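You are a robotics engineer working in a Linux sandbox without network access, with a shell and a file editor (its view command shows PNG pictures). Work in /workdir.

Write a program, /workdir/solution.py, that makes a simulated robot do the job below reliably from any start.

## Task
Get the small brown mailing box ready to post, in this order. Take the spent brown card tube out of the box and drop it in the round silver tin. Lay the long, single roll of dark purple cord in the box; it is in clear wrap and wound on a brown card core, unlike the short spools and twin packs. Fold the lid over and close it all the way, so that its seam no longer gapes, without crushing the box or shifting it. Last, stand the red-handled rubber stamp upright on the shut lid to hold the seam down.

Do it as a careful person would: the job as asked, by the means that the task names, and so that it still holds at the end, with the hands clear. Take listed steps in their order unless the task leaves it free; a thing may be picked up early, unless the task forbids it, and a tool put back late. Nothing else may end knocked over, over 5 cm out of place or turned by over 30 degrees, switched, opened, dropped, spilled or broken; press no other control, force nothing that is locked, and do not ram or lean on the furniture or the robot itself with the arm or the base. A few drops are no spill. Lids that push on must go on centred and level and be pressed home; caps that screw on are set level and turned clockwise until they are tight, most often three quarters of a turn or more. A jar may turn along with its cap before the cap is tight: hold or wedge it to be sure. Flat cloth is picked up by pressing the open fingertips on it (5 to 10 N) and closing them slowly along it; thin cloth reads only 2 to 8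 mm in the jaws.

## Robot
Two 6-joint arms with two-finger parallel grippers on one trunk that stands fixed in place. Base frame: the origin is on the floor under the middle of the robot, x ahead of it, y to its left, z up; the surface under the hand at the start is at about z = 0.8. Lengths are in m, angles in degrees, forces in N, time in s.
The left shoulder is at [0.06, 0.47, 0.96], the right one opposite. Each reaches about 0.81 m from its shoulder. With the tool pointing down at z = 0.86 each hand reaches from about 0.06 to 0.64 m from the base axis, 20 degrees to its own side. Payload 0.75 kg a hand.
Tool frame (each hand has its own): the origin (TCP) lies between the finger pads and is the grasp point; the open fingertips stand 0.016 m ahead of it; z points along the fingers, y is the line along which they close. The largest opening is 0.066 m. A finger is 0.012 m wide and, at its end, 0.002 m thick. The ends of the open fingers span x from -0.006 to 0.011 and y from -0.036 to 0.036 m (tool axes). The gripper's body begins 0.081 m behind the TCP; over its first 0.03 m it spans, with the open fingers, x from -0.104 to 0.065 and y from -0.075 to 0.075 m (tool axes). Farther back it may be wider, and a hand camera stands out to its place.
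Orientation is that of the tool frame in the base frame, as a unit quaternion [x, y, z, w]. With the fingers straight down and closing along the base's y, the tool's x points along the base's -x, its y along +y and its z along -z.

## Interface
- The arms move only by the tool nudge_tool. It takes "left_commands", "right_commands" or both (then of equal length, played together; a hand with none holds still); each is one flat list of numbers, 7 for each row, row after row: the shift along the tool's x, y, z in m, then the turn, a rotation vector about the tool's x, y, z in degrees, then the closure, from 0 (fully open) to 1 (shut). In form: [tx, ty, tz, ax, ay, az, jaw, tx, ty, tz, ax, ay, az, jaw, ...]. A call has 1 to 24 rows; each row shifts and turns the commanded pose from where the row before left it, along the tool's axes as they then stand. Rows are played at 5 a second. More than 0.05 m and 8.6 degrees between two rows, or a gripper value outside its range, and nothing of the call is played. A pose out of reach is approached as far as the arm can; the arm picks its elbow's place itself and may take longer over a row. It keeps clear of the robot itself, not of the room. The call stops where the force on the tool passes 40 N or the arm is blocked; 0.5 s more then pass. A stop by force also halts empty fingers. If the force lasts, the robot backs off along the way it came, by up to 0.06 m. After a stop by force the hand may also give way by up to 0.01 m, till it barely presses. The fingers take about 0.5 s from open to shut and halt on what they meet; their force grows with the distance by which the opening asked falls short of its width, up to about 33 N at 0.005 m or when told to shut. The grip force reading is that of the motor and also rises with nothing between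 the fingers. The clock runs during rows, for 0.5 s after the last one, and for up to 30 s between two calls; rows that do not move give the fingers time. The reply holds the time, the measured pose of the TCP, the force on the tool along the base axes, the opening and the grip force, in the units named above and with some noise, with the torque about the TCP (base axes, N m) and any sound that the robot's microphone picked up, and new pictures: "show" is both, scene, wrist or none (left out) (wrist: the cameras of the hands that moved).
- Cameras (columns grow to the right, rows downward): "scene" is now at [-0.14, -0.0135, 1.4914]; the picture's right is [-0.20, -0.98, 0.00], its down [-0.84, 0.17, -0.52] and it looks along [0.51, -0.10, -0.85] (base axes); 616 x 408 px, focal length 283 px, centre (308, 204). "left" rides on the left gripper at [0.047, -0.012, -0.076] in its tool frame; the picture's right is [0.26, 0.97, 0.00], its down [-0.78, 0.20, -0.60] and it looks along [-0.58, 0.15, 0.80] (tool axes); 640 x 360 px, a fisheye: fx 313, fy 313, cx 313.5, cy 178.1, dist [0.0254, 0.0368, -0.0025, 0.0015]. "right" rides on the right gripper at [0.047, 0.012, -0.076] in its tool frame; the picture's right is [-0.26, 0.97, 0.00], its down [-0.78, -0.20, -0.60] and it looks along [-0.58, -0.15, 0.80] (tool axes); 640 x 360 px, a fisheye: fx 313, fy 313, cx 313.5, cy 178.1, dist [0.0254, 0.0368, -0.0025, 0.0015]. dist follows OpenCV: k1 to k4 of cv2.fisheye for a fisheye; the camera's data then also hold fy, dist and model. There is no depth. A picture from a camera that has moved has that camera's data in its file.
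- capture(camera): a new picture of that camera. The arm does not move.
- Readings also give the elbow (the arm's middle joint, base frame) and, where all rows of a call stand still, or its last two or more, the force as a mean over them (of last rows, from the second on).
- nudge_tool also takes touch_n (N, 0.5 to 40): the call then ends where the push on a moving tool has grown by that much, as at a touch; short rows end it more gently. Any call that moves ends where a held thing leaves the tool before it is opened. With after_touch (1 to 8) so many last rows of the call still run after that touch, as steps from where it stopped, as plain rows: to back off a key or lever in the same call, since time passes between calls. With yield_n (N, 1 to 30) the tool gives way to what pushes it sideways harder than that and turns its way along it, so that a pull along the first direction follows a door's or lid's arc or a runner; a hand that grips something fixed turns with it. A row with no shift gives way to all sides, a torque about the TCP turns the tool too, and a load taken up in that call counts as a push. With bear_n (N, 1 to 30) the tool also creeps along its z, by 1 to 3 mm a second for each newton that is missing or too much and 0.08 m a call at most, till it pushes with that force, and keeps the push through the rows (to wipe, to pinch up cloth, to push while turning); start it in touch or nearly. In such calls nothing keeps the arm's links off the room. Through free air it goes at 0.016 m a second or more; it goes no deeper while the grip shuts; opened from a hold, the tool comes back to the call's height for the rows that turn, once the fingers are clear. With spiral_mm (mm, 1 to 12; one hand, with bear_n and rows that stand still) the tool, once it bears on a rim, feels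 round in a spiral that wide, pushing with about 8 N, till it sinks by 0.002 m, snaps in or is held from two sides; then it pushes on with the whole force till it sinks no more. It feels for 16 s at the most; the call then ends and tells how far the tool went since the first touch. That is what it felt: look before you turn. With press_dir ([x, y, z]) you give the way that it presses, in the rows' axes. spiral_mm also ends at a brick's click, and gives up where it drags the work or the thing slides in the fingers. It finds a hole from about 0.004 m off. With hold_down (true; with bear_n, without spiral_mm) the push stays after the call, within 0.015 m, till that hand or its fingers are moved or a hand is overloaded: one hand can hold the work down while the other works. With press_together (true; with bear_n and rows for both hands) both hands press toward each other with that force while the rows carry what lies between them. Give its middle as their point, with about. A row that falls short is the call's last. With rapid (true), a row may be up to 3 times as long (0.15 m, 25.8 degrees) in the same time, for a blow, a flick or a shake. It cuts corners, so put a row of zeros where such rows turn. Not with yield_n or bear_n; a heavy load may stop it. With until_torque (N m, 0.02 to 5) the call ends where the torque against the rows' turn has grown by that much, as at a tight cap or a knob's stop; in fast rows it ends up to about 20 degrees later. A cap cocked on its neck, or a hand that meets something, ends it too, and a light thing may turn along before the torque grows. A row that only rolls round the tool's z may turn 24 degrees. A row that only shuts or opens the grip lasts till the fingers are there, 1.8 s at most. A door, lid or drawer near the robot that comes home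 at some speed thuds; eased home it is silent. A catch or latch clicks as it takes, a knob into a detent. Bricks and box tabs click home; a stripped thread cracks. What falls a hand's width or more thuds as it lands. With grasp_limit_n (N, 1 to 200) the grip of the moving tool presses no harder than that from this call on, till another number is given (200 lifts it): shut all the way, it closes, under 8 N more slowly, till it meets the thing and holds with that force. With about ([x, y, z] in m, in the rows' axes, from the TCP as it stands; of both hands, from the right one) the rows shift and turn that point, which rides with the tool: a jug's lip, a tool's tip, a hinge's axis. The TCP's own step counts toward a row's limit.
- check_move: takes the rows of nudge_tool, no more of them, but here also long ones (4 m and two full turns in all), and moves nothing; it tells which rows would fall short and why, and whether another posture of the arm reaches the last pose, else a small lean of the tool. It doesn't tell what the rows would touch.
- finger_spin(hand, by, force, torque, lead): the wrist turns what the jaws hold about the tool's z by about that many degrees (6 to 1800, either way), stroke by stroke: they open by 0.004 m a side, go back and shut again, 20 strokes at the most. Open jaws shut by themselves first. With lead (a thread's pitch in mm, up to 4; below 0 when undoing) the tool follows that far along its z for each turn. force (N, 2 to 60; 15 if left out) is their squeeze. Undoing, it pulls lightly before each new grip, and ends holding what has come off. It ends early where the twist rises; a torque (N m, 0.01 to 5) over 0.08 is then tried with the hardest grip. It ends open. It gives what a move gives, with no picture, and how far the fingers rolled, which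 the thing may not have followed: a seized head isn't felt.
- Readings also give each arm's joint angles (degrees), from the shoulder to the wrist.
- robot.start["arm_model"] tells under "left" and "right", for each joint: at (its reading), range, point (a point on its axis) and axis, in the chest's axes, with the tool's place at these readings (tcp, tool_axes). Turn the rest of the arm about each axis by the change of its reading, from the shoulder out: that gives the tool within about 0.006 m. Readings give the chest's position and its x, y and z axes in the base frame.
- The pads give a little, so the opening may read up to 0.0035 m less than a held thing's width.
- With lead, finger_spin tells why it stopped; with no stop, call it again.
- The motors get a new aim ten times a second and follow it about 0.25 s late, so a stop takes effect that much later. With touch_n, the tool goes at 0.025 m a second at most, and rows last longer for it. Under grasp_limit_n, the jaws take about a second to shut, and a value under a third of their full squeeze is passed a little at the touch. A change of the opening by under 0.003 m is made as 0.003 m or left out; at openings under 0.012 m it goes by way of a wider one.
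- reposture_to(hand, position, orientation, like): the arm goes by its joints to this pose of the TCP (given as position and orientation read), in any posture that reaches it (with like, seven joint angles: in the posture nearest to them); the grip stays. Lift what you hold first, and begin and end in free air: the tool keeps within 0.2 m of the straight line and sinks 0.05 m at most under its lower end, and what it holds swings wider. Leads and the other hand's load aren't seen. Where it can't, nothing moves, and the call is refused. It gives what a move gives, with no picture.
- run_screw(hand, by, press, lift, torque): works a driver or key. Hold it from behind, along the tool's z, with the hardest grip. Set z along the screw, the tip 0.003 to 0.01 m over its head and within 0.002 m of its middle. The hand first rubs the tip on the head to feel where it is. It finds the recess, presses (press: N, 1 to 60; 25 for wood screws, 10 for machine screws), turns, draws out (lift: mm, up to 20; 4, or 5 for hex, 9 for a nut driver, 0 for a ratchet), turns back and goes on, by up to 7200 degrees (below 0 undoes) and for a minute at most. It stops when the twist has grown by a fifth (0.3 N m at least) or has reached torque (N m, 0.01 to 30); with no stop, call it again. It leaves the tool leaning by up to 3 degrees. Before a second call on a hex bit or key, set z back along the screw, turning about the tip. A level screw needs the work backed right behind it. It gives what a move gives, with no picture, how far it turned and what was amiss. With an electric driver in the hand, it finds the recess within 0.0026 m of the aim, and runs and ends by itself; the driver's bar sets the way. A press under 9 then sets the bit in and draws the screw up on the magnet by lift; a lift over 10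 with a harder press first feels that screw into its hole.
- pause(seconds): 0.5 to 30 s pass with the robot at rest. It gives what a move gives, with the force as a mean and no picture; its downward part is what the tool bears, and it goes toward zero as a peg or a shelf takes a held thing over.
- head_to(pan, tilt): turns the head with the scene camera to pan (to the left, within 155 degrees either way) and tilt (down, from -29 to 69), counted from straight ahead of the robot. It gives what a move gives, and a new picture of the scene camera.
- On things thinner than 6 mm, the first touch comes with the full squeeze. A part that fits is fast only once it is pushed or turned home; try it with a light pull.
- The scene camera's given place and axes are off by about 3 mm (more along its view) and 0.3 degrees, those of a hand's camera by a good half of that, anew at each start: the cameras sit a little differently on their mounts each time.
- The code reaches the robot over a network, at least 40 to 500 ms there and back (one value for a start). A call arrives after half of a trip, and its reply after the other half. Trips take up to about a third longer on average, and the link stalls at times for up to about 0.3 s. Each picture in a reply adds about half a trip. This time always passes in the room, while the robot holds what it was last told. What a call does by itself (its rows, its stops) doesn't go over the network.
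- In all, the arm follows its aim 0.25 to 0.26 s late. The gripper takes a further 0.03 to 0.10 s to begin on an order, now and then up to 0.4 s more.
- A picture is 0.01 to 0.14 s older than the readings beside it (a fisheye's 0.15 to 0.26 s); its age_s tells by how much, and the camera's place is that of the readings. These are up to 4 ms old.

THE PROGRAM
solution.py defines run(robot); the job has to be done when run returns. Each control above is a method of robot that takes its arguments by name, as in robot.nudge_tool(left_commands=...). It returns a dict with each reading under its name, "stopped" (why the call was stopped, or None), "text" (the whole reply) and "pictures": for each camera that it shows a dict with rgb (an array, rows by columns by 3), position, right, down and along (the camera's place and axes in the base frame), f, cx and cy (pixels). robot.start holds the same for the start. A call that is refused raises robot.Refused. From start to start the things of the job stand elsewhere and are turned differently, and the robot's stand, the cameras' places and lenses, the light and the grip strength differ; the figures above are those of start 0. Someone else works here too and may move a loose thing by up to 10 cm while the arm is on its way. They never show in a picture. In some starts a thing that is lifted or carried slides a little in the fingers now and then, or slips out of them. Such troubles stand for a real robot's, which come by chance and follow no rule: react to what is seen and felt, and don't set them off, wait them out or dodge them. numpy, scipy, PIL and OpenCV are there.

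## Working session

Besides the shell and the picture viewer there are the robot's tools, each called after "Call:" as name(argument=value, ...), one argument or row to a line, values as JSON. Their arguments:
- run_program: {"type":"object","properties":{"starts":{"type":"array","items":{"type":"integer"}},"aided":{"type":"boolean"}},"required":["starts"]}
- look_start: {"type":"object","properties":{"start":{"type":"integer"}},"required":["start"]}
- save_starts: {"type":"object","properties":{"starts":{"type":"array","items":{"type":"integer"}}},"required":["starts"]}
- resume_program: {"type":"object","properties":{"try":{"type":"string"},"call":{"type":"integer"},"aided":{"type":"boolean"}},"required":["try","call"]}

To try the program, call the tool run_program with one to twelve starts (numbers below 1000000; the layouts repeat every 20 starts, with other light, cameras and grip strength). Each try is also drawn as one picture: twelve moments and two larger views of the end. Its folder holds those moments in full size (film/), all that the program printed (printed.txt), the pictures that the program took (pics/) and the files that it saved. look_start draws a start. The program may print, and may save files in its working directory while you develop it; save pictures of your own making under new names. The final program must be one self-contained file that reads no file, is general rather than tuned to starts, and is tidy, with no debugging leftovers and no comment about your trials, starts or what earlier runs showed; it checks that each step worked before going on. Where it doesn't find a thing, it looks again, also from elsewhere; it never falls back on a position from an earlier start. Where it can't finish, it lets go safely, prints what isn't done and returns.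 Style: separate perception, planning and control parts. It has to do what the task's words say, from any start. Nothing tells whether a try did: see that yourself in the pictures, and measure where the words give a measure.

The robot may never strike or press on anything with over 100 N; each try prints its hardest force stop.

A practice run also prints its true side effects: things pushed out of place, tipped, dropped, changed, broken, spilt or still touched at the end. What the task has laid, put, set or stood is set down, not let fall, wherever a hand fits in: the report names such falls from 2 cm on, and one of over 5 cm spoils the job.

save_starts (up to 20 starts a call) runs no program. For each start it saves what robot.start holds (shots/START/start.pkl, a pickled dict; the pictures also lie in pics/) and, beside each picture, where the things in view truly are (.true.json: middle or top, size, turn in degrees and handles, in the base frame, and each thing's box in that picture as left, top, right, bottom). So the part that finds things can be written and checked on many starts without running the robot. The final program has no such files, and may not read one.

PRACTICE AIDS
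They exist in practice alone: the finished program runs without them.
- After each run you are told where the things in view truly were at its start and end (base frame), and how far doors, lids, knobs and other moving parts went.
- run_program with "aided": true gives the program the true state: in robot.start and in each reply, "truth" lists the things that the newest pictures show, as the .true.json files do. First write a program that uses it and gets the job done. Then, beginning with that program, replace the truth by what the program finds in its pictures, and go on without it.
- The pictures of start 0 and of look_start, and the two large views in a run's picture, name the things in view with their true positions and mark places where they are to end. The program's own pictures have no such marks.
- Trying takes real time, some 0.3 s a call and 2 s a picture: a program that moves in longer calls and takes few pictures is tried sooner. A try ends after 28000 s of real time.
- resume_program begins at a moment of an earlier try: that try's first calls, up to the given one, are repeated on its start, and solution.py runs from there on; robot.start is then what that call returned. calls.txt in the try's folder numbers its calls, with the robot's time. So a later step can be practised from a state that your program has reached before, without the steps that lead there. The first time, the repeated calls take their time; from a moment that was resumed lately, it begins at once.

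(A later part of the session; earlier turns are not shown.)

```bash
cd /workdir && cat src/20_see.py
```

```text
# ======================================================================== perception

BLADE = np.array([[x, y, z] for x, thick, z in ((-0.002, 0.002, 0.017), (0.007, 0.002, 0.017),
                                                (-0.012, 0.022, -0.06), (0.023, 0.022, -0.04)) for y in (0, thick)])
ROOT = cuboid((-0.006, 0.028), (0, 0.023), (-0.08, -0.046))


def finger_points(width):
    """Points all over each convex piece of the two fingers, in the tool frame."""
    return [(edge_points(corners, 5) + [0, width / 2, 0]) * [1, sign, 1]
            for corners in (BLADE, ROOT) for sign in (1, -1)]


def screened(eye, points, blocks):
    """Whether one of the blocks stands between the eye and each point."""
    hidden = np.zeros(len(points), bool)
    for pose, low, high in blocks:
        start, rays = placed(inverse(pose), eye), (points - eye) @ pose[1] + 1e-12
        near, far = (low - start) / rays, (high - start) / rays
        enter, leave = np.minimum(near, far).max(1), np.maximum(near, far).min(1)
        hidden |= (0 < enter) & (enter < leave) & (enter < 0.98)
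    return hidden


class View:
    """A picture, its camera, and the blocks that hide things in it.

    error (a rotation vector and a shift) has to be added to the camera's given pose; spread
    tells how far off each of its numbers may be.
    """

    def __init__(self, picture):
        self.colour = cv2.GaussianBlur(picture["rgb"].astype(np.float32), (0, 0), 0.7)
        self.logs = np.log(self.colour + 8)
        self.axes = Rotation.from_matrix(np.array([picture[k] for k in ("right", "down", "along")]).T).as_matrix()
        self.position = np.array(picture["position"], float)
        self.focal, self.centre = picture["f"], np.array([picture["cx"], picture["cy"]]) - 0.5
        self.fisheye = picture.get("dist")
        self.error, self.spread, self.screens = np.zeros(6), np.zeros(6), []
        self.open = np.zeros(self.logs.shape[:2], np.uint8)
        self.open[3:-3, 3:-3] = 1

    def camera(self, error=None):
        error = self.error if error is None else error
        return self.position + error[3:], rotation(error[:3]) @ self.axes

    def project(self, points, error=None):
        position, axes = self.camera(error)
        local = (points - position) @ axes
        if self.fisheye is None:
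            return self.centre + self.focal * local[..., :2] / np.maximum(local[..., 2:], 1e-3)
        radius = np.linalg.norm(local[..., :2], axis=-1, keepdims=True) + 1e-12
        angle = np.arctan2(radius, local[..., 2:])
        bend = 1 + sum(k * np.minimum(angle, 1.5) ** (2 * i + 2) for i, k in enumerate(self.fisheye))
        return self.centre + self.focal * angle * bend * local[..., :2] / radius

    def suited_to(self, thing, others=()):
        """A copy that is no finer than the thing's grain, and in which the others hide what is behind them."""
        view = copy.copy(self)
        view.screens = [block for other in others for block in other.blocks()]
        scale = np.linalg.norm(thing.middle() - self.camera()[0]) / max(self.focal * thing.GRAIN, 1e-9)
        if scale < 1:
            colour, unhidden = (cv2.resize(image.astype(np.float32), None, None, scale, scale, cv2.INTER_AREA)
                                for image in (self.colour, self.open))
            view.colour, view.open = cv2.GaussianBlur(colour, (0, 0), 0.7), np.uint8(unhidden > 0.99)
            view.logs = np.log(view.colour + 8)
            view.focal, view.centre = self.focal * scale, (self.centre + 0.5) * scale - 0.5
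        return view

    def pixels_per_metre(self, point):
        return self.focal / np.linalg.norm(point - self.camera()[0])

    def hull(self, points):
        return cv2.convexHull(np.round(self.project(points)).clip(-5000, 5000).astype(np.int32))

    def hide(self, points, margin):
        """Leave out the part of the picture that a convex body covers."""
        cv2.fillConvexPoly(self.open, self.hull(points), 0)
        cv2.polylines(self.open, [self.hull(points)], True, 0, 2 * margin)

    @staticmethod
    def sample(image, pixels):
        """The image's values at an array of pixel places."""
        count = pixels.size // 2
        rows = np.resize(pixels.astype(np.float32), (count // 256 + 1, 256, 2))
        values = cv2.remap(image, rows, None, cv2.INTER_LINEAR, borderMode=cv2.BORDER_REPLICATE)
        return values.reshape(-1, *image.shape[2:])[:count].reshape(pixels.shape[:-1] + image.shape[2:])

    def sees(self, pixels):
        return self.sample(self.open, pixels) > 0


class HandView(View):
    """A picture of a hand's camera; its error is what has to be added to the six joint readings."""

    def __init__(self, picture, kinematics, reading, offsets, width):
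        super().__init__(picture)
        self.picture, self.kinematics, self.joints = picture, kinematics, kinematics.joints(reading)
        self.mount = chained(inverse(reading), (self.position, self.axes))
        self.error = offsets.copy()
        for points in finger_points(width):
            self.hide(placed(self.tool(), points), 9)

    def tool(self, error=None):
        return self.kinematics.pose(self.joints + (self.error if error is None else error))

    def camera(self, error=None):
        return chained(self.tool(error), self.mount)

    def from_tool(self):
        """The same picture, with the tool's frame in place of the base frame."""
        view = View(self.picture)
        (view.position, view.axes), view.open = self.mount, self.open
        return view


class Outline:
    """Points along a thing's outline in a view, each tied to two corners of its shape."""

    def __init__(self, view, thing, spacing=3.0):
        self.thing = thing
        eye, axes = view.camera()
        corners = thing.corners()
        ahead = unit(unit(np.concatenate(corners) - eye).mean(0))
        across = unit(np.cross(ahead, axes[:, 1]))
        frame = np.array([across, np.cross(ahead, across), ahead]).T

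        def flatten(points):
            local = (points - eye) @ frame
            return (local[:, :2] / np.maximum(local[:, 2:], 1e-3) * view.focal).astype(np.float32)

        flats = [flatten(points) for points in corners]
        hulls = [cv2.convexHull(flat, returnPoints=False).ravel() for flat in flats]
        pieces, offset = [], 0
        for index, (part, points, hull) in enumerate(zip(thing.PARTS, corners, hulls)):
            a, b = hull, np.roll(hull, -1)
            pixels = view.project(points).clip(-1000, 2000)
            ends = np.r_[0, np.cumsum(np.linalg.norm(pixels[b] - pixels[a], axis=1) + 1e-6)]
            count = int(ends[-1] / spacing) + 3
            places = (np.arange(count) + 0.5) * ends[-1] / count
            edge = np.searchsorted(ends, places) - 1
            a, b, along = a[edge], b[edge], (places - ends[edge]) / np.diff(ends)[edge]
            outward = unit(flats[index][b] - flats[index][a])[:, ::-1] * [1, -1]
            flat = flatten(points[a] + along[:, None] * (points[b] - points[a])) + 2 * outward
            shown = np.full(count, part.faces is None or thing.pose()[1] @ part.faces @ ahead < -0.25)
            for other in part.hidden_by:
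                ring = flats[other][hulls[other]]
                shown &= [cv2.pointPolygonTest(ring, point, False) < 0 for point in flat.tolist()]
            pieces.append((offset + a[shown], offset + b[shown], along[shown, None], np.full(shown.sum(), index)))
            offset += len(points)
        self.first, self.second, self.share, self.parts = map(np.concatenate, zip(*pieces))
        self.tones = np.array([part.tone for part in thing.PARTS], np.float32)[self.parts]
        points = self.points()
        self.pixels, self.clear = view.project(points), ~screened(eye, points, view.screens)
        self.normals = unit(view.project(self.points(slide=0.01)) - self.pixels)[:, ::-1] * [1, -1]

    def points(self, state=None, slide=0.0):
        corners = np.concatenate(self.thing.corners(state))
        return corners[self.first] + (self.share + slide) * (corners[self.second] - corners[self.first])

    def scores(self, view, shifts, gap):
        """The mean fall of the tone across the outline, for each shift of it in the picture."""
        pixels = self.pixels + shifts[:, None]
        inner, outer = pixels - gap * self.normals, pixels + gap * self.normals
        falls = np.einsum("snc,nc->sn", view.sample(view.logs, inner) - view.sample(view.logs, outer), self.tones)
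        return (np.clip(falls, -0.3, 1) * (view.sees(inner) & view.sees(outer) & self.clear)).mean(1)

    def find_edges(self, view, reach):
        """For each point: how far out along its normal the picture has the edge, and how clearly."""
        offsets = np.arange(-reach - 3, reach + 3.01, 0.5)
        pixels = self.pixels[:, None] + offsets[:, None] * self.normals[:, None]
        tone = np.einsum("nkc,nc->nk", view.sample(view.logs, pixels), self.tones)
        shown = view.sees(pixels) & self.clear[:, None]
        falls = ((tone[:, :-6] - tone[:, 6:]) * (shown[:, :-6] & shown[:, 6:]))[:, 3:-3]
        best = (np.sqrt(falls.clip(0)) * np.exp(-0.5 * (offsets[6:-6] / (reach + 1)) ** 2)).argmax(1)
        rows = np.arange(len(best))[:, None]
        colour = view.sample(view.colour, pixels)[rows, best[:, None] + np.arange(2, 11)]
        slopes = np.einsum("nkc,nc->nk", np.diff(colour, axis=1), colour[:, -1] - colour[:, 0]).clip(0) ** 2
        middle = (slopes * np.arange(-1.75, 2, 0.5)).sum(1) / (slopes.sum(1) + 1e-9)
        return offsets[best + 6] + middle, falls[rows[:, 0], best].clip(0, 1)


def softened(gaps, softness):
    """Residuals whose squares add up to the Cauchy loss, so that stray edges count for little."""
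    return np.sign(gaps) * softness * np.sqrt(np.log1p((gaps / softness) ** 2))


class Fit:
    """Moves a thing and a view's camera, each within its spread, till outline and picture agree."""

    def __init__(self, view, thing):
        self.view, self.thing = view, thing
        self.priors = np.r_[view.error, thing.state]

    def adjust(self, outline, targets, weights, softness):
        spreads = np.r_[self.view.spread, self.thing.spread]
        free = spreads > 0

        def unpack(numbers):
            values = self.priors.copy()
            values[free] += numbers * spreads[free]
            return values[:6], values[6:]

        def misfit(numbers):
            error, state = unpack(numbers)
            gaps = ((self.view.project(outline.points(state), error) - targets) * outline.normals).sum(1)
            return np.r_[weights * softened(gaps, softness), numbers]

        now = (np.r_[self.view.error, self.thing.state] - self.priors)[free] / spreads[free]
        self.view.error, self.thing.state = unpack(least_squares(misfit, now, max_nfev=12).x)

    def slide(self, reach):
        """Slide the whole outline, by up to reach at the thing, to where the picture shows it best."""
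        outline = Outline(self.view, self.thing, 5.0)
        reach *= self.view.pixels_per_metre(self.thing.middle())
        step = max(1.0, reach / 12)
        shifts = grid(reach, step)
        targets = outline.pixels + shifts[outline.scores(self.view, shifts, 1 + step).argmax()]
        self.adjust(outline, targets, 0.3 * self.view.sees(targets), 10.0)

    def refine(self):
        """Pull the outline to the edges within an ever smaller reach; returns its support."""
        widest = np.clip(0.007 * self.view.pixels_per_metre(self.thing.middle()), 3, 10)
        for reach in np.round(np.geomspace(widest, 2, 5)):
            outline = Outline(self.view, self.thing)
            offsets, clearness = outline.find_edges(self.view, reach)
            weights = 2.5 * clearness * (clearness > 0.15) / np.sqrt(max(clearness.sum(), 20) / 20)
            self.adjust(outline, outline.pixels + offsets[:, None] * outline.normals, weights, reach / 4)
        return support(self.view, self.thing)


def support(view, thing, needed=0.35):
    """The share of the visible outline that has an edge, with no part outweighing the others.

    At least the needed share of the outline counts as visible.
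    """
    outline = Outline(view, thing)
    shown = view.sees(outline.pixels) & outline.clear
    slack = np.clip(0.0008 * view.pixels_per_metre(thing.middle()), 1.5, 3)
    offsets, clearness = outline.find_edges(view, int(slack) + 1)
    counts = np.bincount(outline.parts)[outline.parts]
    weights = np.minimum(1, 0.25 * len(counts) / counts)
    met = (clearness > 0.25) & (abs(offsets) < slack) & shown
    return weights @ met / max(weights @ shown, needed * weights.sum())
```

```bash
cd /workdir && cat src/30_find.py
```

```text
# How sure the sighting is (from 0 to 1), the thing as seen, and the view's error that goes with it.
Sighting = namedtuple("Sighting", "rating thing error")


def likeness(view, thing):
    """How well, from 0 to 1, the thing's hues show within its outline and stay within it."""
    if not thing.HUES:
        return 1.0
    outside = np.ones_like(view.open)
    cv2.fillConvexPoly(outside, view.hull(np.concatenate(thing.corners())), 0)
    gaps = cv2.distanceTransform(outside, cv2.DIST_L2, 3) / view.pixels_per_metre(thing.middle())
    inner, outer = (view.logs[zone & (view.open > 0)] for zone in (gaps < 0.001, (0.003 < gaps) & (gaps < 0.022)))
    if min(len(inner), len(outer)) < 10:
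        return 0.0
    around = np.median(outer[outer.sum(1) >= np.median(outer.sum(1))], axis=0)
    inner, outer = (((logs - around) @ np.transpose(thing.HUES)).min(1).clip(0, 1) for logs in (inner, outer))
    kept, spilt = (inner > 0.75).sum(), (outer > 0.75).sum()
    return np.percentile(inner, 85) * kept / (kept + 2 * spilt + 1)


def likely_poses(view, thing, places):
    """Yield the thing in distinct poses, on the places and in its stances, the best scoring first."""
    eye, axes = view.camera()
    places = places[(unit(places - eye) @ axes[:, 2] > 0.5) & view.sees(view.project(places + 0.015 * UP))]
    size = 0.22 * (eye[2] - TABLE)
    cells = np.unique(np.round(places / [size, size, 0.01]), axis=0, return_inverse=True)[1].ravel()
    rated = []
    for group in (places[cells == cell] for cell in np.unique(cells)):
        middle = group.mean(0)
        step = thing.STEP * view.pixels_per_metre(middle)
        for height, axes in thing.STANCES:
            trial = thing.at(middle + height * UP, axes)
            shifts = view.project(trial.middle() + group - middle) - view.project(trial.middle())
            scores = Outline(view, trial, 2 * step).scores(view, shifts, 0.7 + 0.8 * step)
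            rated.append((scores.max(), trial.at(group[scores.argmax()] + height * UP, axes)))
    best = []
    for _, trial in sorted(rated, key=lambda rating: -rating[0]):
        if all(np.linalg.norm(trial.middle() - other.middle()) > 0.015
               or abs(trial.axes[:, 2] @ other.axes[:, 2]) < 0.7 for other in best):
            best.append(trial)
            yield trial


def best_sighting(sightings):
    return max(sightings, key=lambda sighting: sighting.rating, default=Sighting(0.0, None, None))


def find(view, bench, kind, centre, reach):
    """Search the view for a thing of that kind up to reach from centre."""
    thing = bench.get(kind) or kind(centre)
    view = view.suited_to(thing, bench.others(kind))
    places = np.insert(grid(reach, kind.STEP) + centre[:2], 2, TABLE, axis=1)
    places = places[(WORK_AREA[0] < places[:, :2]).all(1) & (places[:, :2] < WORK_AREA[1]).all(1)]
    places[:, 2] = bench.floor(places, kind)
    error, sightings = view.error, []
    for trial in list(itertools.islice(filter(bench.admits, likely_poses(view, thing, places)), 6)):
        view.error = error
        trial.spread = np.array([0.01, 0.01, 0.0005, 0.5, 0.5, 15, 10])[:len(trial.state)]
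        rating = Fit(view, trial).refine() * likeness(view, trial) * bench.admits(trial)
        rating *= min(1, support(view, trial, 0.8) + 0.4)
        surprise = np.linalg.norm(trial.middle()[:2] - centre[:2]) + 0.15 * abs(trial.axes[2, 2] - thing.axes[2, 2])
        sightings.append(Sighting(rating - 0.3 * surprise, trial, view.error))
    return best_sighting(sightings)


def align(view, bench, kind, reach, rolls=(0,)):
    """Find the hand's error from a thing that is taken to be in its place.

    The thing may seem to lie up to reach off, and the hand may be rolled by any of rolls.
    """
    view = view.suited_to(bench[kind], bench.others(kind))
    error, sightings = view.error, []
    for roll in rolls:
        view.error, trial = error, copy.deepcopy(bench[kind])
        trial.spread = np.array([0.001, 0.001, 0, 0, 0, 2, 8])[:len(trial.state)]
        fit = Fit(view, trial)
        view.error = error + np.eye(6)[5] * roll
        fit.slide(reach)
        sightings.append(Sighting(fit.refine(), trial, view.error))
    return best_sighting(sightings)


def find_in_hand(view, load):
    """Fit the load, whose pose is given in the tool frame, to its hand's view."""
    view, sightings = view.from_tool().suited_to(load), []
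    for pitch, shift in itertools.product(load.PITCHES, (0, -0.015, 0.015)):
        trial = load.at(*chained((np.array([shift, 0, 0]), rotation([0, pitch, 0])), load.pose()))
        trial.spread = np.array([0.008, 0.002, 0.004, 2, 1 + max(load.PITCHES) / 7, 4])
        fit = Fit(view, trial)
        fit.slide(0.006)
        rating = fit.refine() * likeness(view, trial)
        surprise = degrees_between(trial.pose()[1], load.pose()[1]) / 300
        sightings.append(Sighting(rating - surprise - 4 * np.linalg.norm(trial.middle() - load.middle()), trial, None))
    return best_sighting(sightings)
```

```bash
cd /workdir && cat src/40_plan.py
```

```text
# ======================================================================== planning

HOVER = 0.04          # how far back from a grasp the hand takes its last look
HEADROOM = 0.026      # how far over a rim a load hangs before it is lowered
TIP = np.array([0.003, 0.0, 0.018])
EYE, GAZE = np.array([0.047, 0.0, -0.076]), np.array([-0.434, 0.0, 0.901])
BODY = np.concatenate([edge_points(cuboid((-0.028, 0.028), (-0.075, 0.075), (-0.111, -0.081)), 9),
                       edge_points(cuboid((-0.104, 0), (-0.028, 0.028), (-0.111, -0.081)), 6),
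                       edge_points(cuboid((0.028, 0.065), (-0.034, 0.034), (-0.111, -0.07)), 4),
                       lathe([(0.045, -z) for z in np.arange(0.12, 0.26, 0.02)], 12)])

# The attitudes of the tool that are tried, and what each costs for leaning oddly.
ANGLES = cuboid(range(-180, 180, 15), range(-54, 67, 8), range(-24, 25, 8))
ATTITUDES = np.array([attitude(*angles) for angles in ANGLES])
ODDNESS = abs(ANGLES[:, 1] - 18) / 16 + abs(ANGLES[:, 2]) / 7

# Where a thing is to go: the spot under its middle, the ways that its z may point (None for any),
# the shifts from there at which it may be let go, the rim to pass over, and the thing that the spot is in or on.
Goal = namedtuple("Goal", "spot ways shifts rim landmark")
Transfer = namedtuple("Transfer", "cost arm grasp release goal")


class Kinematics:
    """An arm as waist, shoulder, elbow and a wrist whose three axes meet."""

    FLANGE = np.array([[0.0, 0.0, 1.0], [0.0, 1.0, 0.0], [-1.0, 0.0, 0.0]])
    LOW, HIGH = np.array([-150, -150, 28, -120, 12, -160]), np.array([150, -14, 150, 120, 118, 160])

    def __init__(self, start, side):
        model = start["arm_model"][side]
        shoulder, elbow, wrist = np.array(model["point"])[[1, 3, 5]]
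        self.shoulder = shoulder + start["chest position"]
        self.upper, self.fore = np.linalg.norm(elbow - shoulder), np.linalg.norm(wrist - elbow)
        self.hand = np.linalg.norm(model["tcp"] - wrist)

    def joints(self, pose):
        """The joint angles for a pose, or for arrays of positions and axes."""
        a, b = self.upper, self.fore
        x, y, z = (pose[0] - self.hand * pose[1][..., 2] - self.shoulder).T
        far = np.sqrt(x * x + y * y + z * z).clip(0.05, a + b - 0.001)
        waist = np.arctan2(y, x)
        rise = np.arctan2(z, np.hypot(x, y)) + np.arccos((a * a + far * far - b * b) / (2 * a * far))
        bend = np.arccos((far * far - a * a - b * b) / (2 * a * b))
        fore = Rotation.from_euler("ZY", np.transpose([waist, bend - rise])).inv().as_matrix()
        wrist = np.moveaxis(fore @ pose[1] @ self.FLANGE.T, (-2, -1), (0, 1))
        return np.degrees([waist, -rise, bend, np.arctan2(wrist[1, 0], -wrist[2, 0]),
                           np.arccos(wrist[0, 0].clip(-1, 1)), np.arctan2(wrist[0, 1], wrist[0, 2])]).T

    def pose(self, joints):
        upper = turn("ZY", joints[:2])
        fore = upper @ rotation([0, joints[2], 0])
        axes = fore @ turn("XYX", joints[3:]) @ self.FLANGE
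        return self.shoulder + self.upper * upper[:, 0] + self.fore * fore[:, 0] + self.hand * axes[:, 2], axes

    def strain(self, *poses):
        """What the worst of the poses costs for a twisted wrist and for joints near the end of their range."""
        joints = np.array([self.joints(pose) for pose in poses])
        room = np.minimum(joints - self.LOW, self.HIGH - joints).min(-1)
        cost = 0.7 * (12 - room).clip(0) + abs(joints[..., 3]) / 40 + abs(joints[..., 5]) / 45
        return np.where(room < 0, np.inf, cost).max(0)

    def sweep(self, start, end, step):
        """Poses on the way that the joints take from start to end, each kept in its range."""
        first, last = self.joints(start), self.joints(end).clip(self.LOW, self.HIGH)
        count = max(len(between(start, end, step, 7)), int(abs(last - first).max() / 6))
        return [self.pose(joints) for joints in np.linspace(first, last, count + 1)[1:]]


def hand_points(width, load=None):
    """Points all over the hand and over its load, in the tool frame."""
    blocks = load.blocks() if load else []
    return np.concatenate([*finger_points(width), BODY]
                          + [placed(pose, edge_points(cuboid(*zip(low, high)), 5)) for pose, low, high in blocks])


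class Room:
    """How far each place over the bench is from the nearest of some blocks, up to FAR."""

    CELL, UNIT, FAR = 0.002, 0.0002, 0.035
    CORNER, LAST = np.array([0.1, -0.64, TABLE - 0.01]), np.array([240, 640, 135])

    def __init__(self, blocks):
        self.gaps = np.full(self.LAST + 1, self.FAR / self.UNIT, np.uint8)
        for (position, axes), low, high in blocks:
            corners = placed((position, axes), cuboid(*zip(low, high)))
            span = tuple(map(slice, self.cells(corners.min(0) - self.FAR), self.cells(corners.max(0) + self.FAR) + 1))
            lines = [first + self.CELL * cells for first, cells in zip(self.CORNER - position, np.ogrid[span])]
            squares = 0
            for axis, least, most in zip(axes.T, low, high):
                along = sum(np.float32(line * share) for line, share in zip(lines, axis) if abs(share) > 1e-4)
                squares = squares + np.maximum(least - along, along - most).clip(0) ** 2
            self.gaps[span] = np.minimum(self.gaps[span], np.sqrt(squares) / self.UNIT)

    def cells(self, points):
        return np.rint((points - self.CORNER) / self.CELL).astype(int).clip(0, self.LAST)

    def clearance(self, pose, points):
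        """The least distance of the tool's points from the blocks."""
        return self.gaps[tuple(self.cells(placed(pose, points)).T)].min() * self.UNIT

    def risk(self, poses, points, margin=0.011):
        """What it costs that the tool comes nearer to the blocks than the margin."""
        gap = np.inf
        for pose in poses:
            gap = min(gap, self.clearance(pose, points))
            if gap < 0.001:
                return np.inf
        return 16 * max(0, 1 - gap / margin) ** 1.5


def ranked(costs, surcharge, bound, count=1):
    """The cheapest options under the bound as (total cost, index); the slow surcharge is asked sparingly."""
    best = []
    for index in np.argsort(costs):
        if costs[index] >= (best[-1][0] if len(best) == count else bound):
            break
        total = costs[index] + surcharge(index)
        if total < bound:
            best = sorted(best + [(total, index)])[:count]
    return best


def route(kinematics, start, goal, points, room, step, margin=0.025):
    """The direct or else the lowest way to the goal that keeps the margin, or else the clearest."""
    ends = [(pose[0], room.clearance(pose, points) - 0.003) for pose in (start, goal)]

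    def shortfall(pose):
        wanted = min(margin, *(gap + 0.3 * np.linalg.norm(pose[0] - position) for position, gap in ends))
        return wanted - room.clearance(pose, points)

    def way(height, step):
        up, over = (kinematics.sweep(pose, moved(pose, UP * max(height - pose[0][2], 0)), 1)[-1]
                    for pose in (start, goal))
        return between(start, up, step, 7) + [up] + kinematics.sweep(up, over, step) + between(over, goal, step, 7)

    options = []
    for height in min(start[0][2], goal[0][2]) + np.arange(0, 0.24, 0.015):
        options.append((max(map(shortfall, way(height, 0.012))), height))
        if options[-1][0] <= 0:
            break
    return way(min(options)[1], step)


def viewpoint(arm, bench, point, tool, distance):
    """A pose, with axes near the given ones, whose camera looks at the point from that far; or None."""
    tools = np.concatenate([[tool], ATTITUDES[(ANGLES[:, 2] == 0) & (ANGLES[:, 1] > -20)]])
    positions = point - tools @ (EYE + distance * GAZE)
    turns = np.degrees(Rotation.from_matrix(tools @ tool.T).magnitude())
    flatness = np.degrees(np.arccos(-(tools @ GAZE)[:, 2]))
    costs = arm.kinematics.strain((positions, tools)) + turns / 10 + (flatness - 46).clip(0) / 4
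    points, room = hand_points(arm.OPEN, arm.load), Room(bench.blocks(type(arm.load)))
    screens = bench[Box].blocks() if Box in bench else []

    def surcharge(index):
        pose = positions[index], tools[index]
        return room.risk([pose], points, 0.03) + 15 * screened(placed(pose, EYE), point[None], screens)[0]

    return next(((positions[index], tools[index]) for _, index in ranked(costs, surcharge, 50)), None)


def lowest_tip(tools, width):
    """How far the lower fingertip is above the TCP."""
    return (tools[..., 2, :] @ cuboid((-0.002, 0.007), (-width / 2, width / 2), [0.017]).T).min(-1)


def backed(pose, distance):
    return moved(pose, -distance * pose[1][..., 2])


def in_hand(grasp, thing):
    """The thing in the tool frame, as the closing fingers will centre and turn it."""
    position, axes = chained(inverse(grasp), thing.pose())
    handle = placed((position, axes), thing.handle()) * [1, 0, 1]
    axes = swing(axes[:, 2], unit(axes[:, 2] * [1, 0, 1])) @ axes
    return thing.at(handle - axes @ thing.handle(), axes)


def plan_grasps(arm, bench, room, thing, count):
    """The cheapest poses in which to close the fingers on the thing, as (cost, pose)."""
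    axis, handle = thing.pose()[1][:, 2], placed(thing.pose(), thing.handle())
    tools = turn("Z", [np.degrees(np.arctan2(axis[1], axis[0])) * (abs(axis[2]) < 0.9)]) @ ATTITUDES
    square = abs(tools[:, :, 1] @ axis) < np.sin(np.radians(thing.SKEW))
    tools, oddness = np.repeat(tools[square], 3, 0), np.repeat(ODDNESS[square], 3)
    shallows = np.resize([0, 0.006, 0.011], len(tools))
    poses = handle - shallows[:, None] * tools[:, :, 2], tools
    costs = oddness + 250 * shallows + arm.kinematics.strain(poses, backed(poses, HOVER), moved(poses, 0.05 * UP))
    costs[poses[0][:, 2] + lowest_tip(tools, thing.OPENING) < bench.floor(handle, type(thing)) + 0.003] = np.inf
    points = hand_points(thing.OPENING)

    def surcharge(index):
        pose = poses[0][index], tools[index]
        return room.risk([pose, backed(pose, HOVER / 2), backed(pose, HOVER), moved(pose, 0.03 * UP)], points)

    return [(cost, (poses[0][index], tools[index])) for cost, index in ranked(costs, surcharge, 30, count)]


def over_rim(release, load, goal):
    """The pose over the release in which the load hangs clear of the goal's rim."""
    bottom = placed(release, np.concatenate(load.corners()))[:, 2].min()
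    return moved(release, UP * (goal.rim + HEADROOM - bottom))


def plan_release(arm, room, load, goal, width, near=None):
    """The cheapest pose, if possible with axes near the given ones, in which to let go of the load."""
    tools, costs = ATTITUDES, ODDNESS
    if near is not None:
        tools = np.concatenate([[near], tools])
        costs = np.r_[0, costs] / 2 + np.degrees(Rotation.from_matrix(tools @ near.T).magnitude()) / 5
    if goal.ways is not None:
        axes = tools @ load.pose()[1][:, 2]
        wanted = goal.ways[(axes @ goal.ways.T).argmax(1)]
        close = (axes * wanted).sum(1) > np.cos(np.radians(10))
        tools, costs = (swing(axes, wanted) @ tools)[close], costs[close]
    corners = tools @ np.concatenate(load.corners()).T
    bottoms = np.minimum(corners[:, 2].min(1), lowest_tip(tools, width) - 0.001)
    positions = goal.spot - np.c_[(corners.min(2) + corners.max(2))[:, :2] / 2, bottoms]
    positions = np.concatenate([positions + shift for shift in goal.shifts])
    tools = np.concatenate([tools] * len(goal.shifts))
    rise = UP * (goal.rim + HEADROOM - goal.spot[2])
    costs = (np.concatenate([costs + shift @ shift / 0.012 ** 2 for shift in goal.shifts])
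             + arm.kinematics.strain((positions, tools), (positions + rise, tools)))
    points = hand_points(width + load.SLACK)

    def surcharge(index):
        return room.risk([(positions[index] + rise * share, tools[index]) for share in (0, 0.5, 1)], points)

    return next(((cost, (positions[index], tools[index])) for cost, index in ranked(costs, surcharge, 30)),
                (np.inf, None))


def plan_transfer(arms, bench, room, thing, goal):
    """The cheapest way for one arm to take the thing to the goal."""
    best = Transfer(np.inf, None, None, None, goal)
    for arm in arms:
        for cost, grasp in plan_grasps(arm, bench, room, thing, 60):
            if cost < best.cost:
                extra, release = plan_release(arm, room, in_hand(grasp, thing), goal, thing.WIDTH)
                if cost + extra < best.cost:
                    best = Transfer(cost + extra, arm, grasp, release, goal)
    return best


def free_spots(bench, kind, near):
    """Bare spots on the bench, apart from each other, the nearest to a point first."""
    spots = np.insert(grid(0.3, 0.02) + [0.3, near[1]], 2, TABLE, axis=1)
    taken = np.concatenate([edge_points(corners, 8) for thing in bench.others(kind) for corners in thing.corners()])
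    chosen = []
    for spot in sorted(spots[abs(spots[:, 0] - 0.35) < 0.12], key=lambda spot: np.linalg.norm(spot - near)):
        if (all(np.linalg.norm(spot - other) > 0.09 for other in chosen)
                and np.linalg.norm((taken - spot)[:, :2], axis=1).min() > 0.07):
            chosen.append(spot)
            yield spot


def on_bench(spot, axes):
    return Goal(spot, axes[None, :, 2], np.zeros((1, 3)), TABLE, None)


def plan_move(arms, bench, thing, goal):
    """The transfer to the goal or, if that is awkward, to a stop on the bench from which it is easier."""
    room = Room(bench.blocks(type(thing)))
    best = plan_transfer(arms, bench, room, thing, goal)
    bound = best.cost - 6
    if bound > 12:
        for spot in itertools.islice(free_spots(bench, type(thing), thing.middle()), 4):
            for height, axes in thing.stops():
                onward = plan_transfer(arms, bench, room, thing.at(spot + height * UP, axes), goal)
                if onward.cost < bound:
                    first = plan_transfer(arms, bench, room, thing, on_bench(spot, axes))
                    if max(first.cost, onward.cost) < bound:
                        best, bound = first, max(first.cost, onward.cost)
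            if bound < 12:
                break
    return best


def plan_fold(arms, bench):
    """An arm, and the poses in which its shut fingertips push the lid over till it is nearly shut."""
    box = bench[Box]
    angles = np.linspace(box.angle + 20, 12, int(box.angle / 5) + 3)
    tips = np.array([placed(box.opened(angle).lid(), [0.088, 0, 0.001]) for angle in angles])
    level = ANGLES[:, 2] == 0
    tools, points = ATTITUDES[level], hand_points(0)
    points = points[points[:, 2] < -0.035]
    stages = [(tip, Room(bench.blocks(Box) + box.opened(min(angle, box.angle)).blocks()))
              for tip, angle in zip(tips[::3], angles[::3])]

    def surcharge(index):
        tool = tools[index]
        return max(room.risk([(tip - tool @ TIP, tool)], points, 0.015) for tip, room in stages)

    options = []
    for arm in arms:
        costs = ODDNESS[level] + arm.kinematics.strain(*((tip - tools @ TIP, tools) for tip in tips))
        options += [(cost, arm, tools[index]) for cost, index in ranked(costs, surcharge, 30)]
    if not options:
        return None, []
    _, arm, tool = min(options, key=lambda option: option[0])
    return arm, [(tip - tool @ TIP, tool) for tip in tips]
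```

```bash
cd /workdir && cat src/50_control.py
```

```text
# ======================================================================== control


class Slipped(Exception):
    """The load has left the fingers."""


class Arm:
    """One arm, moved by the true pose of its tool; load is what it holds, in the tool frame.

    Each joint has to be led by its PLAY in the way that it moves; sag is what it falls short by
    beyond that, and offsets are what the pictures show its reading to be off by.
    """

    PLAY = np.array([0.2, 0.7, 0.55, 0.2, 0.2, 0.25])
    OPEN = 0.066

    def __init__(self, robot, side):
        self.robot, self.side, self.reply, self.load = robot, side, robot.start, None
        self.kinematics = Kinematics(robot.start, side)
        self.offsets, self.sag, self.way = np.zeros(6), np.zeros(6), np.zeros(6)
        self.aim = self.kinematics.joints(self.reading())
        self.jaw = float(np.clip(1 - self.width() / self.OPEN, 0, 1))
        self.home = np.array([0.22, np.copysign(0.45, self.kinematics.shoulder[1]), 1.05]), attitude(0)

    def width(self):
        return self.reply[f"{self.side}_width"]

    def reading(self):
        return (np.array(self.reply[f"{self.side}_position"]),
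                Rotation.from_quat(self.reply[f"{self.side}_orientation"]).as_matrix())

    def joints(self):
        return self.kinematics.joints(self.reading()) + self.offsets

    def pose(self):
        return self.kinematics.pose(self.joints())

    def holds(self, thing):
        return thing.WIDTHS[0] < self.width() < thing.WIDTHS[1]

    def play(self, rows, **options):
        """Play one call; returns whether it ran to its end."""
        commands = {f"{self.side}_commands": np.ravel([[*row, self.jaw] for row in rows]).astype(float).tolist()}
        self.reply = self.robot.nudge_tool(**commands, **{"show": "none", **options})
        stopped = self.reply["stopped"]
        if stopped or "bear_n" in options:
            self.aim = self.kinematics.joints(self.reading())
            self.way[:], self.sag[:] = 0, 0
        if self.load and stopped:
            self.reply = self.robot.pause(seconds=1.0)
        if self.load and not self.holds(self.load):
            raise Slipped
        return not stopped

    def wait(self, rows=1, **options):
        return self.play(np.zeros((rows, 6)), **options)

    def follow(self, poses, free=True):
        """Go through the poses, a row each; returns whether nothing stopped it.

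        At the end of a move through free air the arm learns its sag.
        """
        joints, aim, rows = self.joints(), self.kinematics.pose(self.aim), []
        for pose in poses:
            goal = self.kinematics.joints(pose)
            self.way = np.clip(self.way + (goal - joints) / 0.15, -1, 1)
            joints, self.aim = goal, goal - self.offsets + self.sag + self.PLAY * self.way
            for position, axes in between(aim, self.kinematics.pose(self.aim), 0.049, 8.4):
                rows.append([*(position - aim[0]) @ aim[1], *rotation_vector(aim[1].T @ axes)])
                aim = position, axes
        if not all(self.play(rows[first:first + 24]) for first in range(0, len(rows), 24)):
            return False
        if free:
            self.sag = np.clip(self.sag + 0.7 * (joints - self.joints()), -2, 2)
        return True

    def go(self, pose, step=0.008):
        return self.follow(between(self.pose(), pose, step, 4))

    def settle(self, pose, tolerance=0.002):
        """Go to the pose, and make up for what the soft joints fall short by."""
        for _ in range(3):
            if np.linalg.norm(self.pose()[0] - pose[0]) < tolerance:
                break
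            if not self.go(pose, 0.006):
                return False
        return True

    def feel_floor(self, floor):
        """Sink till a fingertip touches the floor, and correct the offsets by that; returns whether it did."""
        def gap():
            return self.pose()[0][2] + lowest_tip(self.pose()[1], self.width()) - floor

        self.bear_down(gap() + 0.012, 3)
        if gap() > 0.016:
            return False
        self.offsets = self.offsets + self.kinematics.joints(moved(self.pose(), -gap() * UP)) - self.joints()
        return True

    def rise(self, height):
        return self.follow(self.kinematics.sweep(self.pose(), moved(self.pose(), height * UP), 0.008))

    def bear_down(self, depth, force):
        """Sink by feel, by the depth and a little more at most, and press with the force."""
        self.wait(min(int(depth / 0.0032) + 4, 24), bear_n=force, press_dir=(-UP @ self.pose()[1]).tolist())

    def grip(self, width, force=15.0):
        jaw = float(np.clip(1 - width / self.OPEN, 0, 1))
        if jaw != self.jaw:
            self.jaw = jaw
            self.wait(2, grasp_limit_n=force)

    def let_go(self):
        slack, self.load = self.load.SLACK, None
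        self.grip(self.width() + slack)

    def look(self, spread):
        """The view of the hand's camera, in which the joints' offsets may be off by the spread."""
        self.wait(show="wrist")
        view = HandView(self.reply["pictures"][self.side], self.kinematics, self.reading(), self.offsets, self.width())
        view.spread = spread
        return view
```

```bash
cd /workdir && cat src/60_job.py
```

```text
# ======================================================================== the job

# How far the joints' offsets may be off: before any look, after one elsewhere, and after one close by.
UNKNOWN = np.array([1.2, 1.2, 1.5, 2.0, 2.0, 3.0])
ROUGH = np.array([0.4, 0.4, 0.4, 1.0, 1.0, 1.0])
FINE = np.array([0.15, 0.15, 0.15, 0.3, 0.3, 0.3])
SEEN = 0.5            # the least rating of a sighting that is believed
SHUT = 2.5            # the most that the lid's angle may measure when it is shut


class Unfinished(Exception):
    """The job can't go on."""


def in_tin(bench):
    spot = np.r_[bench[Tin].state[:2], TABLE + Tin.FLOOR]
    return Goal(spot, None, np.outer([0.005, 0.011, 0.017, 0.035], UP), TABLE + Tin.HEIGHT, Tin)


def in_box(bench):
    pose = bench[Box].pose()
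    return Goal(placed(pose, Box.FLOOR * UP), np.outer([1, -1], pose[1][:, 1]),
                np.outer(np.arange(-0.01, 0.005, 0.002), pose[1][:, 0]), TABLE + Box.HEIGHT, Box)


def on_lid(bench):
    spot = placed(bench[Box].opened(0).lid(), [0.069, 0, 0.001])
    return Goal(spot, UP[None], np.zeros((1, 3)), spot[2], Box)


def arrived(bench, thing, goal):
    """Whether the thing rests, pointing as it should, in or on the goal's landmark."""
    corners, axis = np.concatenate(thing.corners()), thing.pose()[1][:, 2]
    if goal.rim > goal.spot[2]:
        return bench[goal.landmark].inset(corners).min() > -0.006 and corners[:, 2].max() < goal.rim + 0.003
    return np.linalg.norm((thing.middle() - goal.spot)[:2]) < 0.02 and (goal.ways @ axis).max() > 0.98


class Job:
    def __init__(self, robot):
        self.robot, self.bench = robot, Bench()
        self.arms = [Arm(robot, side) for side in ("left", "right")]
        self.steps = [("drop the card tube in the tin", lambda: self.deliver(Tube, in_tin)),
                      ("lay the roll of cord in the box", lambda: self.deliver(Roll, in_box)),
                      ("close the lid", self.shut_lid),
                      ("stand the stamp on the lid", lambda: self.deliver(Stamp, on_lid))]

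    # ---------------------------------------------------------------- getting about

    def travel(self, arm, goal):
        for other in self.arms:
            if other is not arm and goal is not arm.home:
                self.park(other)
        points, room = hand_points(arm.width(), arm.load), Room(self.bench.blocks(type(arm.load)))
        for _ in range(3):
            if arm.follow(route(arm.kinematics, arm.pose(), goal, points, room, 0.015 if arm.load else 0.03)):
                return
        raise Unfinished(f"the {arm.side} arm is blocked")

    def park(self, arm):
        if np.linalg.norm(arm.pose()[0] - arm.home[0]) > 0.06:
            self.travel(arm, arm.home)

    def nearest_arm(self, point):
        """The arm that holds something or else the one nearest to the point, and easy axes for its tool there."""
        arm = min(self.arms, key=lambda arm: (not arm.load, np.linalg.norm(point - arm.kinematics.shoulder)))
        x, y, _ = point - arm.kinematics.shoulder
        return arm, attitude(np.degrees(np.arctan2(y, x)), 15)

    # ---------------------------------------------------------------- looking

    def look_at(self, arm, point, tool, distance, spread):
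        pose = viewpoint(arm, self.bench, point, tool, distance)
        if pose:
            self.travel(arm, pose)
            if not arm.load:
                arm.grip(arm.OPEN)
        return self.look(arm, spread)

    def look(self, arm, spread):
        """The hand's view; it also shows where the hand's load is now."""
        view = arm.look(spread)
        if arm.load:
            sighting = find_in_hand(view, arm.load)
            if sighting.rating > 0.35:
                arm.load = sighting.thing
            self.bench[type(arm.load)] = arm.load.at(*chained(arm.pose(), arm.load.pose()))
        return view

    def overview(self, pan=0, tilt=52):
        return View(self.robot.head_to(pan=pan, tilt=tilt)["pictures"]["scene"])

    def further_views(self, near):
        """Views from the head, and then from the hands over all of the bench, nearest to a point first."""
        for arm in self.arms:
            if not arm.load:
                self.park(arm)
        for pan, tilt in ((0, 52), (25, 42), (-25, 42)):
            yield self.overview(pan, tilt)
        spots = cuboid((0.28, 0.44), np.arange(-0.4, 0.41, 0.16), [TABLE + 0.02])
        for spot in sorted(spots, key=lambda spot: np.linalg.norm(spot - near)):
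            arm, tool = self.nearest_arm(spot)
            if not arm.load:
                yield self.look_at(arm, spot, tool, 0.3, FINE)

    def search(self, kind):
        """Put the thing on the bench wherever it seems to be, and yield each time, till no view is left."""
        near = self.bench[kind].middle() if kind in self.bench else np.r_[WORK_AREA.mean(0), TABLE]
        for view in self.further_views(near):
            sighting = find(view, self.bench, kind, near, 1.0)
            if sighting.rating > SEEN:
                self.bench[kind] = sighting.thing
                yield
        raise Unfinished(f"the {kind.NAME} is nowhere to be seen")

    def survey(self):
        for arm in self.arms:
            self.park(arm)
        view, middle = self.overview(), np.r_[WORK_AREA.mean(0), TABLE]
        for kind in (Box, Tin, Stamp, Roll):
            sighting = find(view, self.bench, kind, middle, 1.0)
            if sighting.rating > SEEN:
                self.bench[kind] = sighting.thing
            else:
                next(self.search(kind))
        self.bench[Tube] = Tube(placed(self.bench[Box].pose(), UP * (Box.FLOOR + Tube.LENGTH / 2)))

    def sight(self, arm, kind, tool=None):
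        """Look at the box or the tin and learn the arm's offsets from it; returns the view."""
        hints = self.search(kind)
        while True:
            if kind is Box:
                x, y, _ = self.bench[Box].pose()[1][:, 1] * -arm.home[0][1]
                tool = attitude(np.degrees(np.arctan2(y, x)), 20)
            known = arm.offsets.any()
            view = self.look_at(arm, self.bench[kind].middle() + 0.015 * UP, tool, 0.25 if kind is Box else 0.19,
                                ROUGH if known and kind is Tin else UNKNOWN)
            sighting = align(view, self.bench, kind, 0.03, (-4, 0, 4) if known else (-8, -4, 0, 4, 8))
            if sighting.rating > SEEN:
                self.bench[kind], arm.offsets = sighting.thing, sighting.error
                view.error, view.spread = sighting.error, FINE / 3
                return view
            next(hints)

    def inspect(self, arm, kind, tool):
        """Find a portable thing from close by; returns the arm that saw it."""
        hints = self.search(kind)
        while True:
            point = self.bench[kind].middle()
            holder = self.bench.holder(point)
            view = self.sight(arm, holder, tool) if holder else self.look_at(arm, point, tool, 0.19, FINE)
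            sighting = find(view, self.bench, kind, point, 0.13)
            if sighting.rating > SEEN:
                self.bench[kind] = sighting.thing
                return arm
            next(hints)
            arm, tool = self.nearest_arm(self.bench[kind].middle())

    def still_there(self, arm, view, kind, tolerance):
        """Whether the hand's view shows the thing about where it was; if so, it corrects the arm's offsets."""
        sighting = align(view, self.bench, kind, 0.015)
        there = sighting.rating > SEEN and np.linalg.norm(view.tool(sighting.error)[0] - view.tool()[0]) < tolerance
        if there:
            arm.offsets = sighting.error
        return there

    def unmoved(self, kind):
        """Whether the head's camera shows the thing where it was."""
        point = self.bench[kind].middle()
        sighting = find(self.overview(), self.bench, kind, point, 0.03)
        return sighting.rating > SEEN and np.linalg.norm(sighting.thing.middle() - point) < 0.008

    # ---------------------------------------------------------------- handling

    def pick(self, arm, kind, grasp, tolerance):
        """Take the thing, unless it has gone from its place; returns whether the hand has it."""
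        thing, hover = self.bench[kind], backed(grasp, HOVER)
        arm.grip(thing.OPENING)
        self.travel(arm, hover)
        if not (arm.settle(hover, 0.004) and self.still_there(arm, self.look(arm, ROUGH), kind, tolerance)):
            return False
        if self.close_in(arm, grasp, self.bench.floor(thing.middle(), kind)):
            arm.grip(0, thing.SQUEEZE)
            if arm.holds(thing):
                arm.load = in_hand(arm.pose(), thing)
                arm.rise(0.025)
                return True
            arm.grip(thing.OPENING)
        arm.go(hover)
        return False

    @staticmethod
    def close_in(arm, grasp, floor):
        """Bring the open fingers to the grasp; where that is low, they feel for the floor first."""
        if not arm.settle(backed(grasp, HOVER / 2 + 0.005)):
            return False
        if grasp[0][2] + lowest_tip(grasp[1], arm.width()) > floor + 0.014:
            return arm.settle(grasp)
        return arm.go(moved(grasp, 0.008 * UP)) and arm.feel_floor(floor) and arm.go(grasp)

    def put(self, arm, goal_on, tool):
        """Set the load down at the goal and let go of it; returns whether that could be done."""
        kind = type(arm.load)
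        for _ in range(5):
            goal, room = goal_on(self.bench), Room(self.bench.blocks(kind))
            _, release = plan_release(arm, room, arm.load, goal, arm.width(), tool)
            if not release:
                return False
            self.travel(arm, over_rim(release, arm.load, goal))
            view, tool = self.look(arm, ROUGH), release[1]
            if goal.landmark and not (self.still_there(arm, view, goal.landmark, 0.015) or self.unmoved(goal.landmark)):
                self.sight(arm, goal.landmark, tool)
                continue
            _, release = plan_release(arm, room, arm.load, goal, arm.width(), tool)
            if release and degrees_between(tool, release[1]) < 12 and self.lower(arm, release, goal):
                self.bench[kind] = arm.load.at(*chained(arm.pose(), arm.load.pose()))
                arm.let_go()
                arm.rise(goal.rim - goal.spot[2] + 0.04)
                return True
        return False

    def lower(self, arm, release, goal):
        """Bring the load down to the release; if it meets something on the way, go back up."""
        hover = over_rim(release, arm.load, goal)
        arm.go(hover)
        if not arm.settle(moved(hover, -0.006 * UP)):
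            return False
        if goal.shifts[0, 2] > 0:
            arm.go(release, 0.006)
        else:
            arm.bear_down(arm.pose()[0][2] - release[0][2] + 0.008, 3)
        if arm.pose()[0][2] - release[0][2] < 0.022:
            return True
        arm.go(hover)
        return False

    def put_aside(self, arm):
        """Set the load down on a bare spot of the bench, the way up that it is best held."""
        thing = arm.load.at(*chained(arm.pose(), arm.load.pose()))
        for spot in itertools.islice(free_spots(self.bench, type(thing), thing.middle()), 4):
            for _, axes in sorted(thing.STANCES, key=lambda stance: -stance[1][:, 2] @ thing.axes[:, 2])[:1]:
                if self.put(arm, lambda bench: on_bench(spot, axes), arm.pose()[1]):
                    return
        raise Unfinished(f"there is no room to set the {thing.NAME} down")

    def note_slip(self, arm):
        """Expect the load on whatever is under the hand, and take the hand away from it."""
        kind, point = type(arm.load), placed(arm.pose(), arm.load.middle())
        height, axes = kind.STANCES[0]
        self.bench[kind], arm.load = kind(np.r_[point[:2], self.bench.floor(point, kind) + height], axes), None
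        arm.rise(0.05)

    # ---------------------------------------------------------------- the steps

    def deliver(self, kind, goal_on):
        """Bring a thing to its goal, from wherever it is or gets to, till a look shows it there."""
        plan = plan_transfer(self.arms, self.bench, Room(self.bench.blocks(kind)), self.bench[kind], goal_on(self.bench))
        arm, tool = (plan.arm, plan.grasp[1]) if plan.arm else self.nearest_arm(self.bench[kind].middle())
        offsets_at_box = {}
        for attempt in range(14):
            if plan.arm is arm and arm not in offsets_at_box and self.bench.holder(self.bench[kind].middle()) is None:
                self.sight(arm, Box)
                offsets_at_box[arm] = arm.offsets
            arm = self.inspect(arm, kind, tool)
            goal = goal_on(self.bench)
            if arrived(self.bench, self.bench[kind], goal):
                return
            plan = plan_move(self.arms, self.bench, self.bench[kind], goal)
            if not plan.arm:
                raise Unfinished(f"no hand can get at the {kind.NAME}")
            seen_as_taken = plan.arm is arm and (self.bench.holder(self.bench[kind].middle())
                                                 or degrees_between(tool, plan.grasp[1]) < 35)
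            arm, tool = plan.arm, plan.grasp[1]
            try:
                if seen_as_taken and self.pick(arm, kind, plan.grasp, 0.007 + 0.001 * attempt):
                    tool = plan.release[1]
                    if plan.goal.landmark is Box:
                        arm.offsets = offsets_at_box.get(arm, arm.offsets)
                    if not self.put(arm, goal_on if plan.goal is goal else lambda bench: plan.goal, tool):
                        self.put_aside(arm)
            except Slipped:
                self.note_slip(arm)
        raise Unfinished(f"the {kind.NAME} would not get to its place")

    def shut_lid(self):
        """Fold the lid over with a fingertip and press it home, till a look shows it shut."""
        for force in (4, 6, 8):
            arm, stroke = plan_fold(self.arms, self.bench)
            if not arm:
                raise Unfinished("no hand can get at the lid")
            arm.grip(0, 5)
            self.travel(arm, stroke[0])
            if arm.follow(stroke, free=False):
                arm.bear_down(0.025, force)
            self.bench[Box] = self.bench[Box].opened(0)
            arm.rise(0.04)
            self.sight(arm, Box)
            if self.bench[Box].angle < SHUT:
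                return
        raise Unfinished("the lid would not shut")

    def do(self):
        self.survey()
        while self.steps:
            self.steps[0][1]()
            self.steps.pop(0)

    def withdraw(self):
        """Leave both hands empty and clear of the things."""
        for arm in self.arms:
            try:
                if arm.load:
                    self.put_aside(arm)
            except Slipped:
                self.note_slip(arm)
            except Unfinished:
                arm.bear_down(0.06, 3)
                arm.let_go()
                arm.rise(0.06)
        for arm in self.arms:
            self.park(arm)


def run(robot):
    job = Job(robot)
    for stage in (job.do, job.withdraw):
        try:
            stage()
        except (Unfinished, Slipped, robot.Refused) as trouble:
            print(f"Stopped: {trouble}.")
    print("Not done: " + "; ".join(name for name, _ in job.steps) + "." if job.steps else "The box is ready to post.")
```

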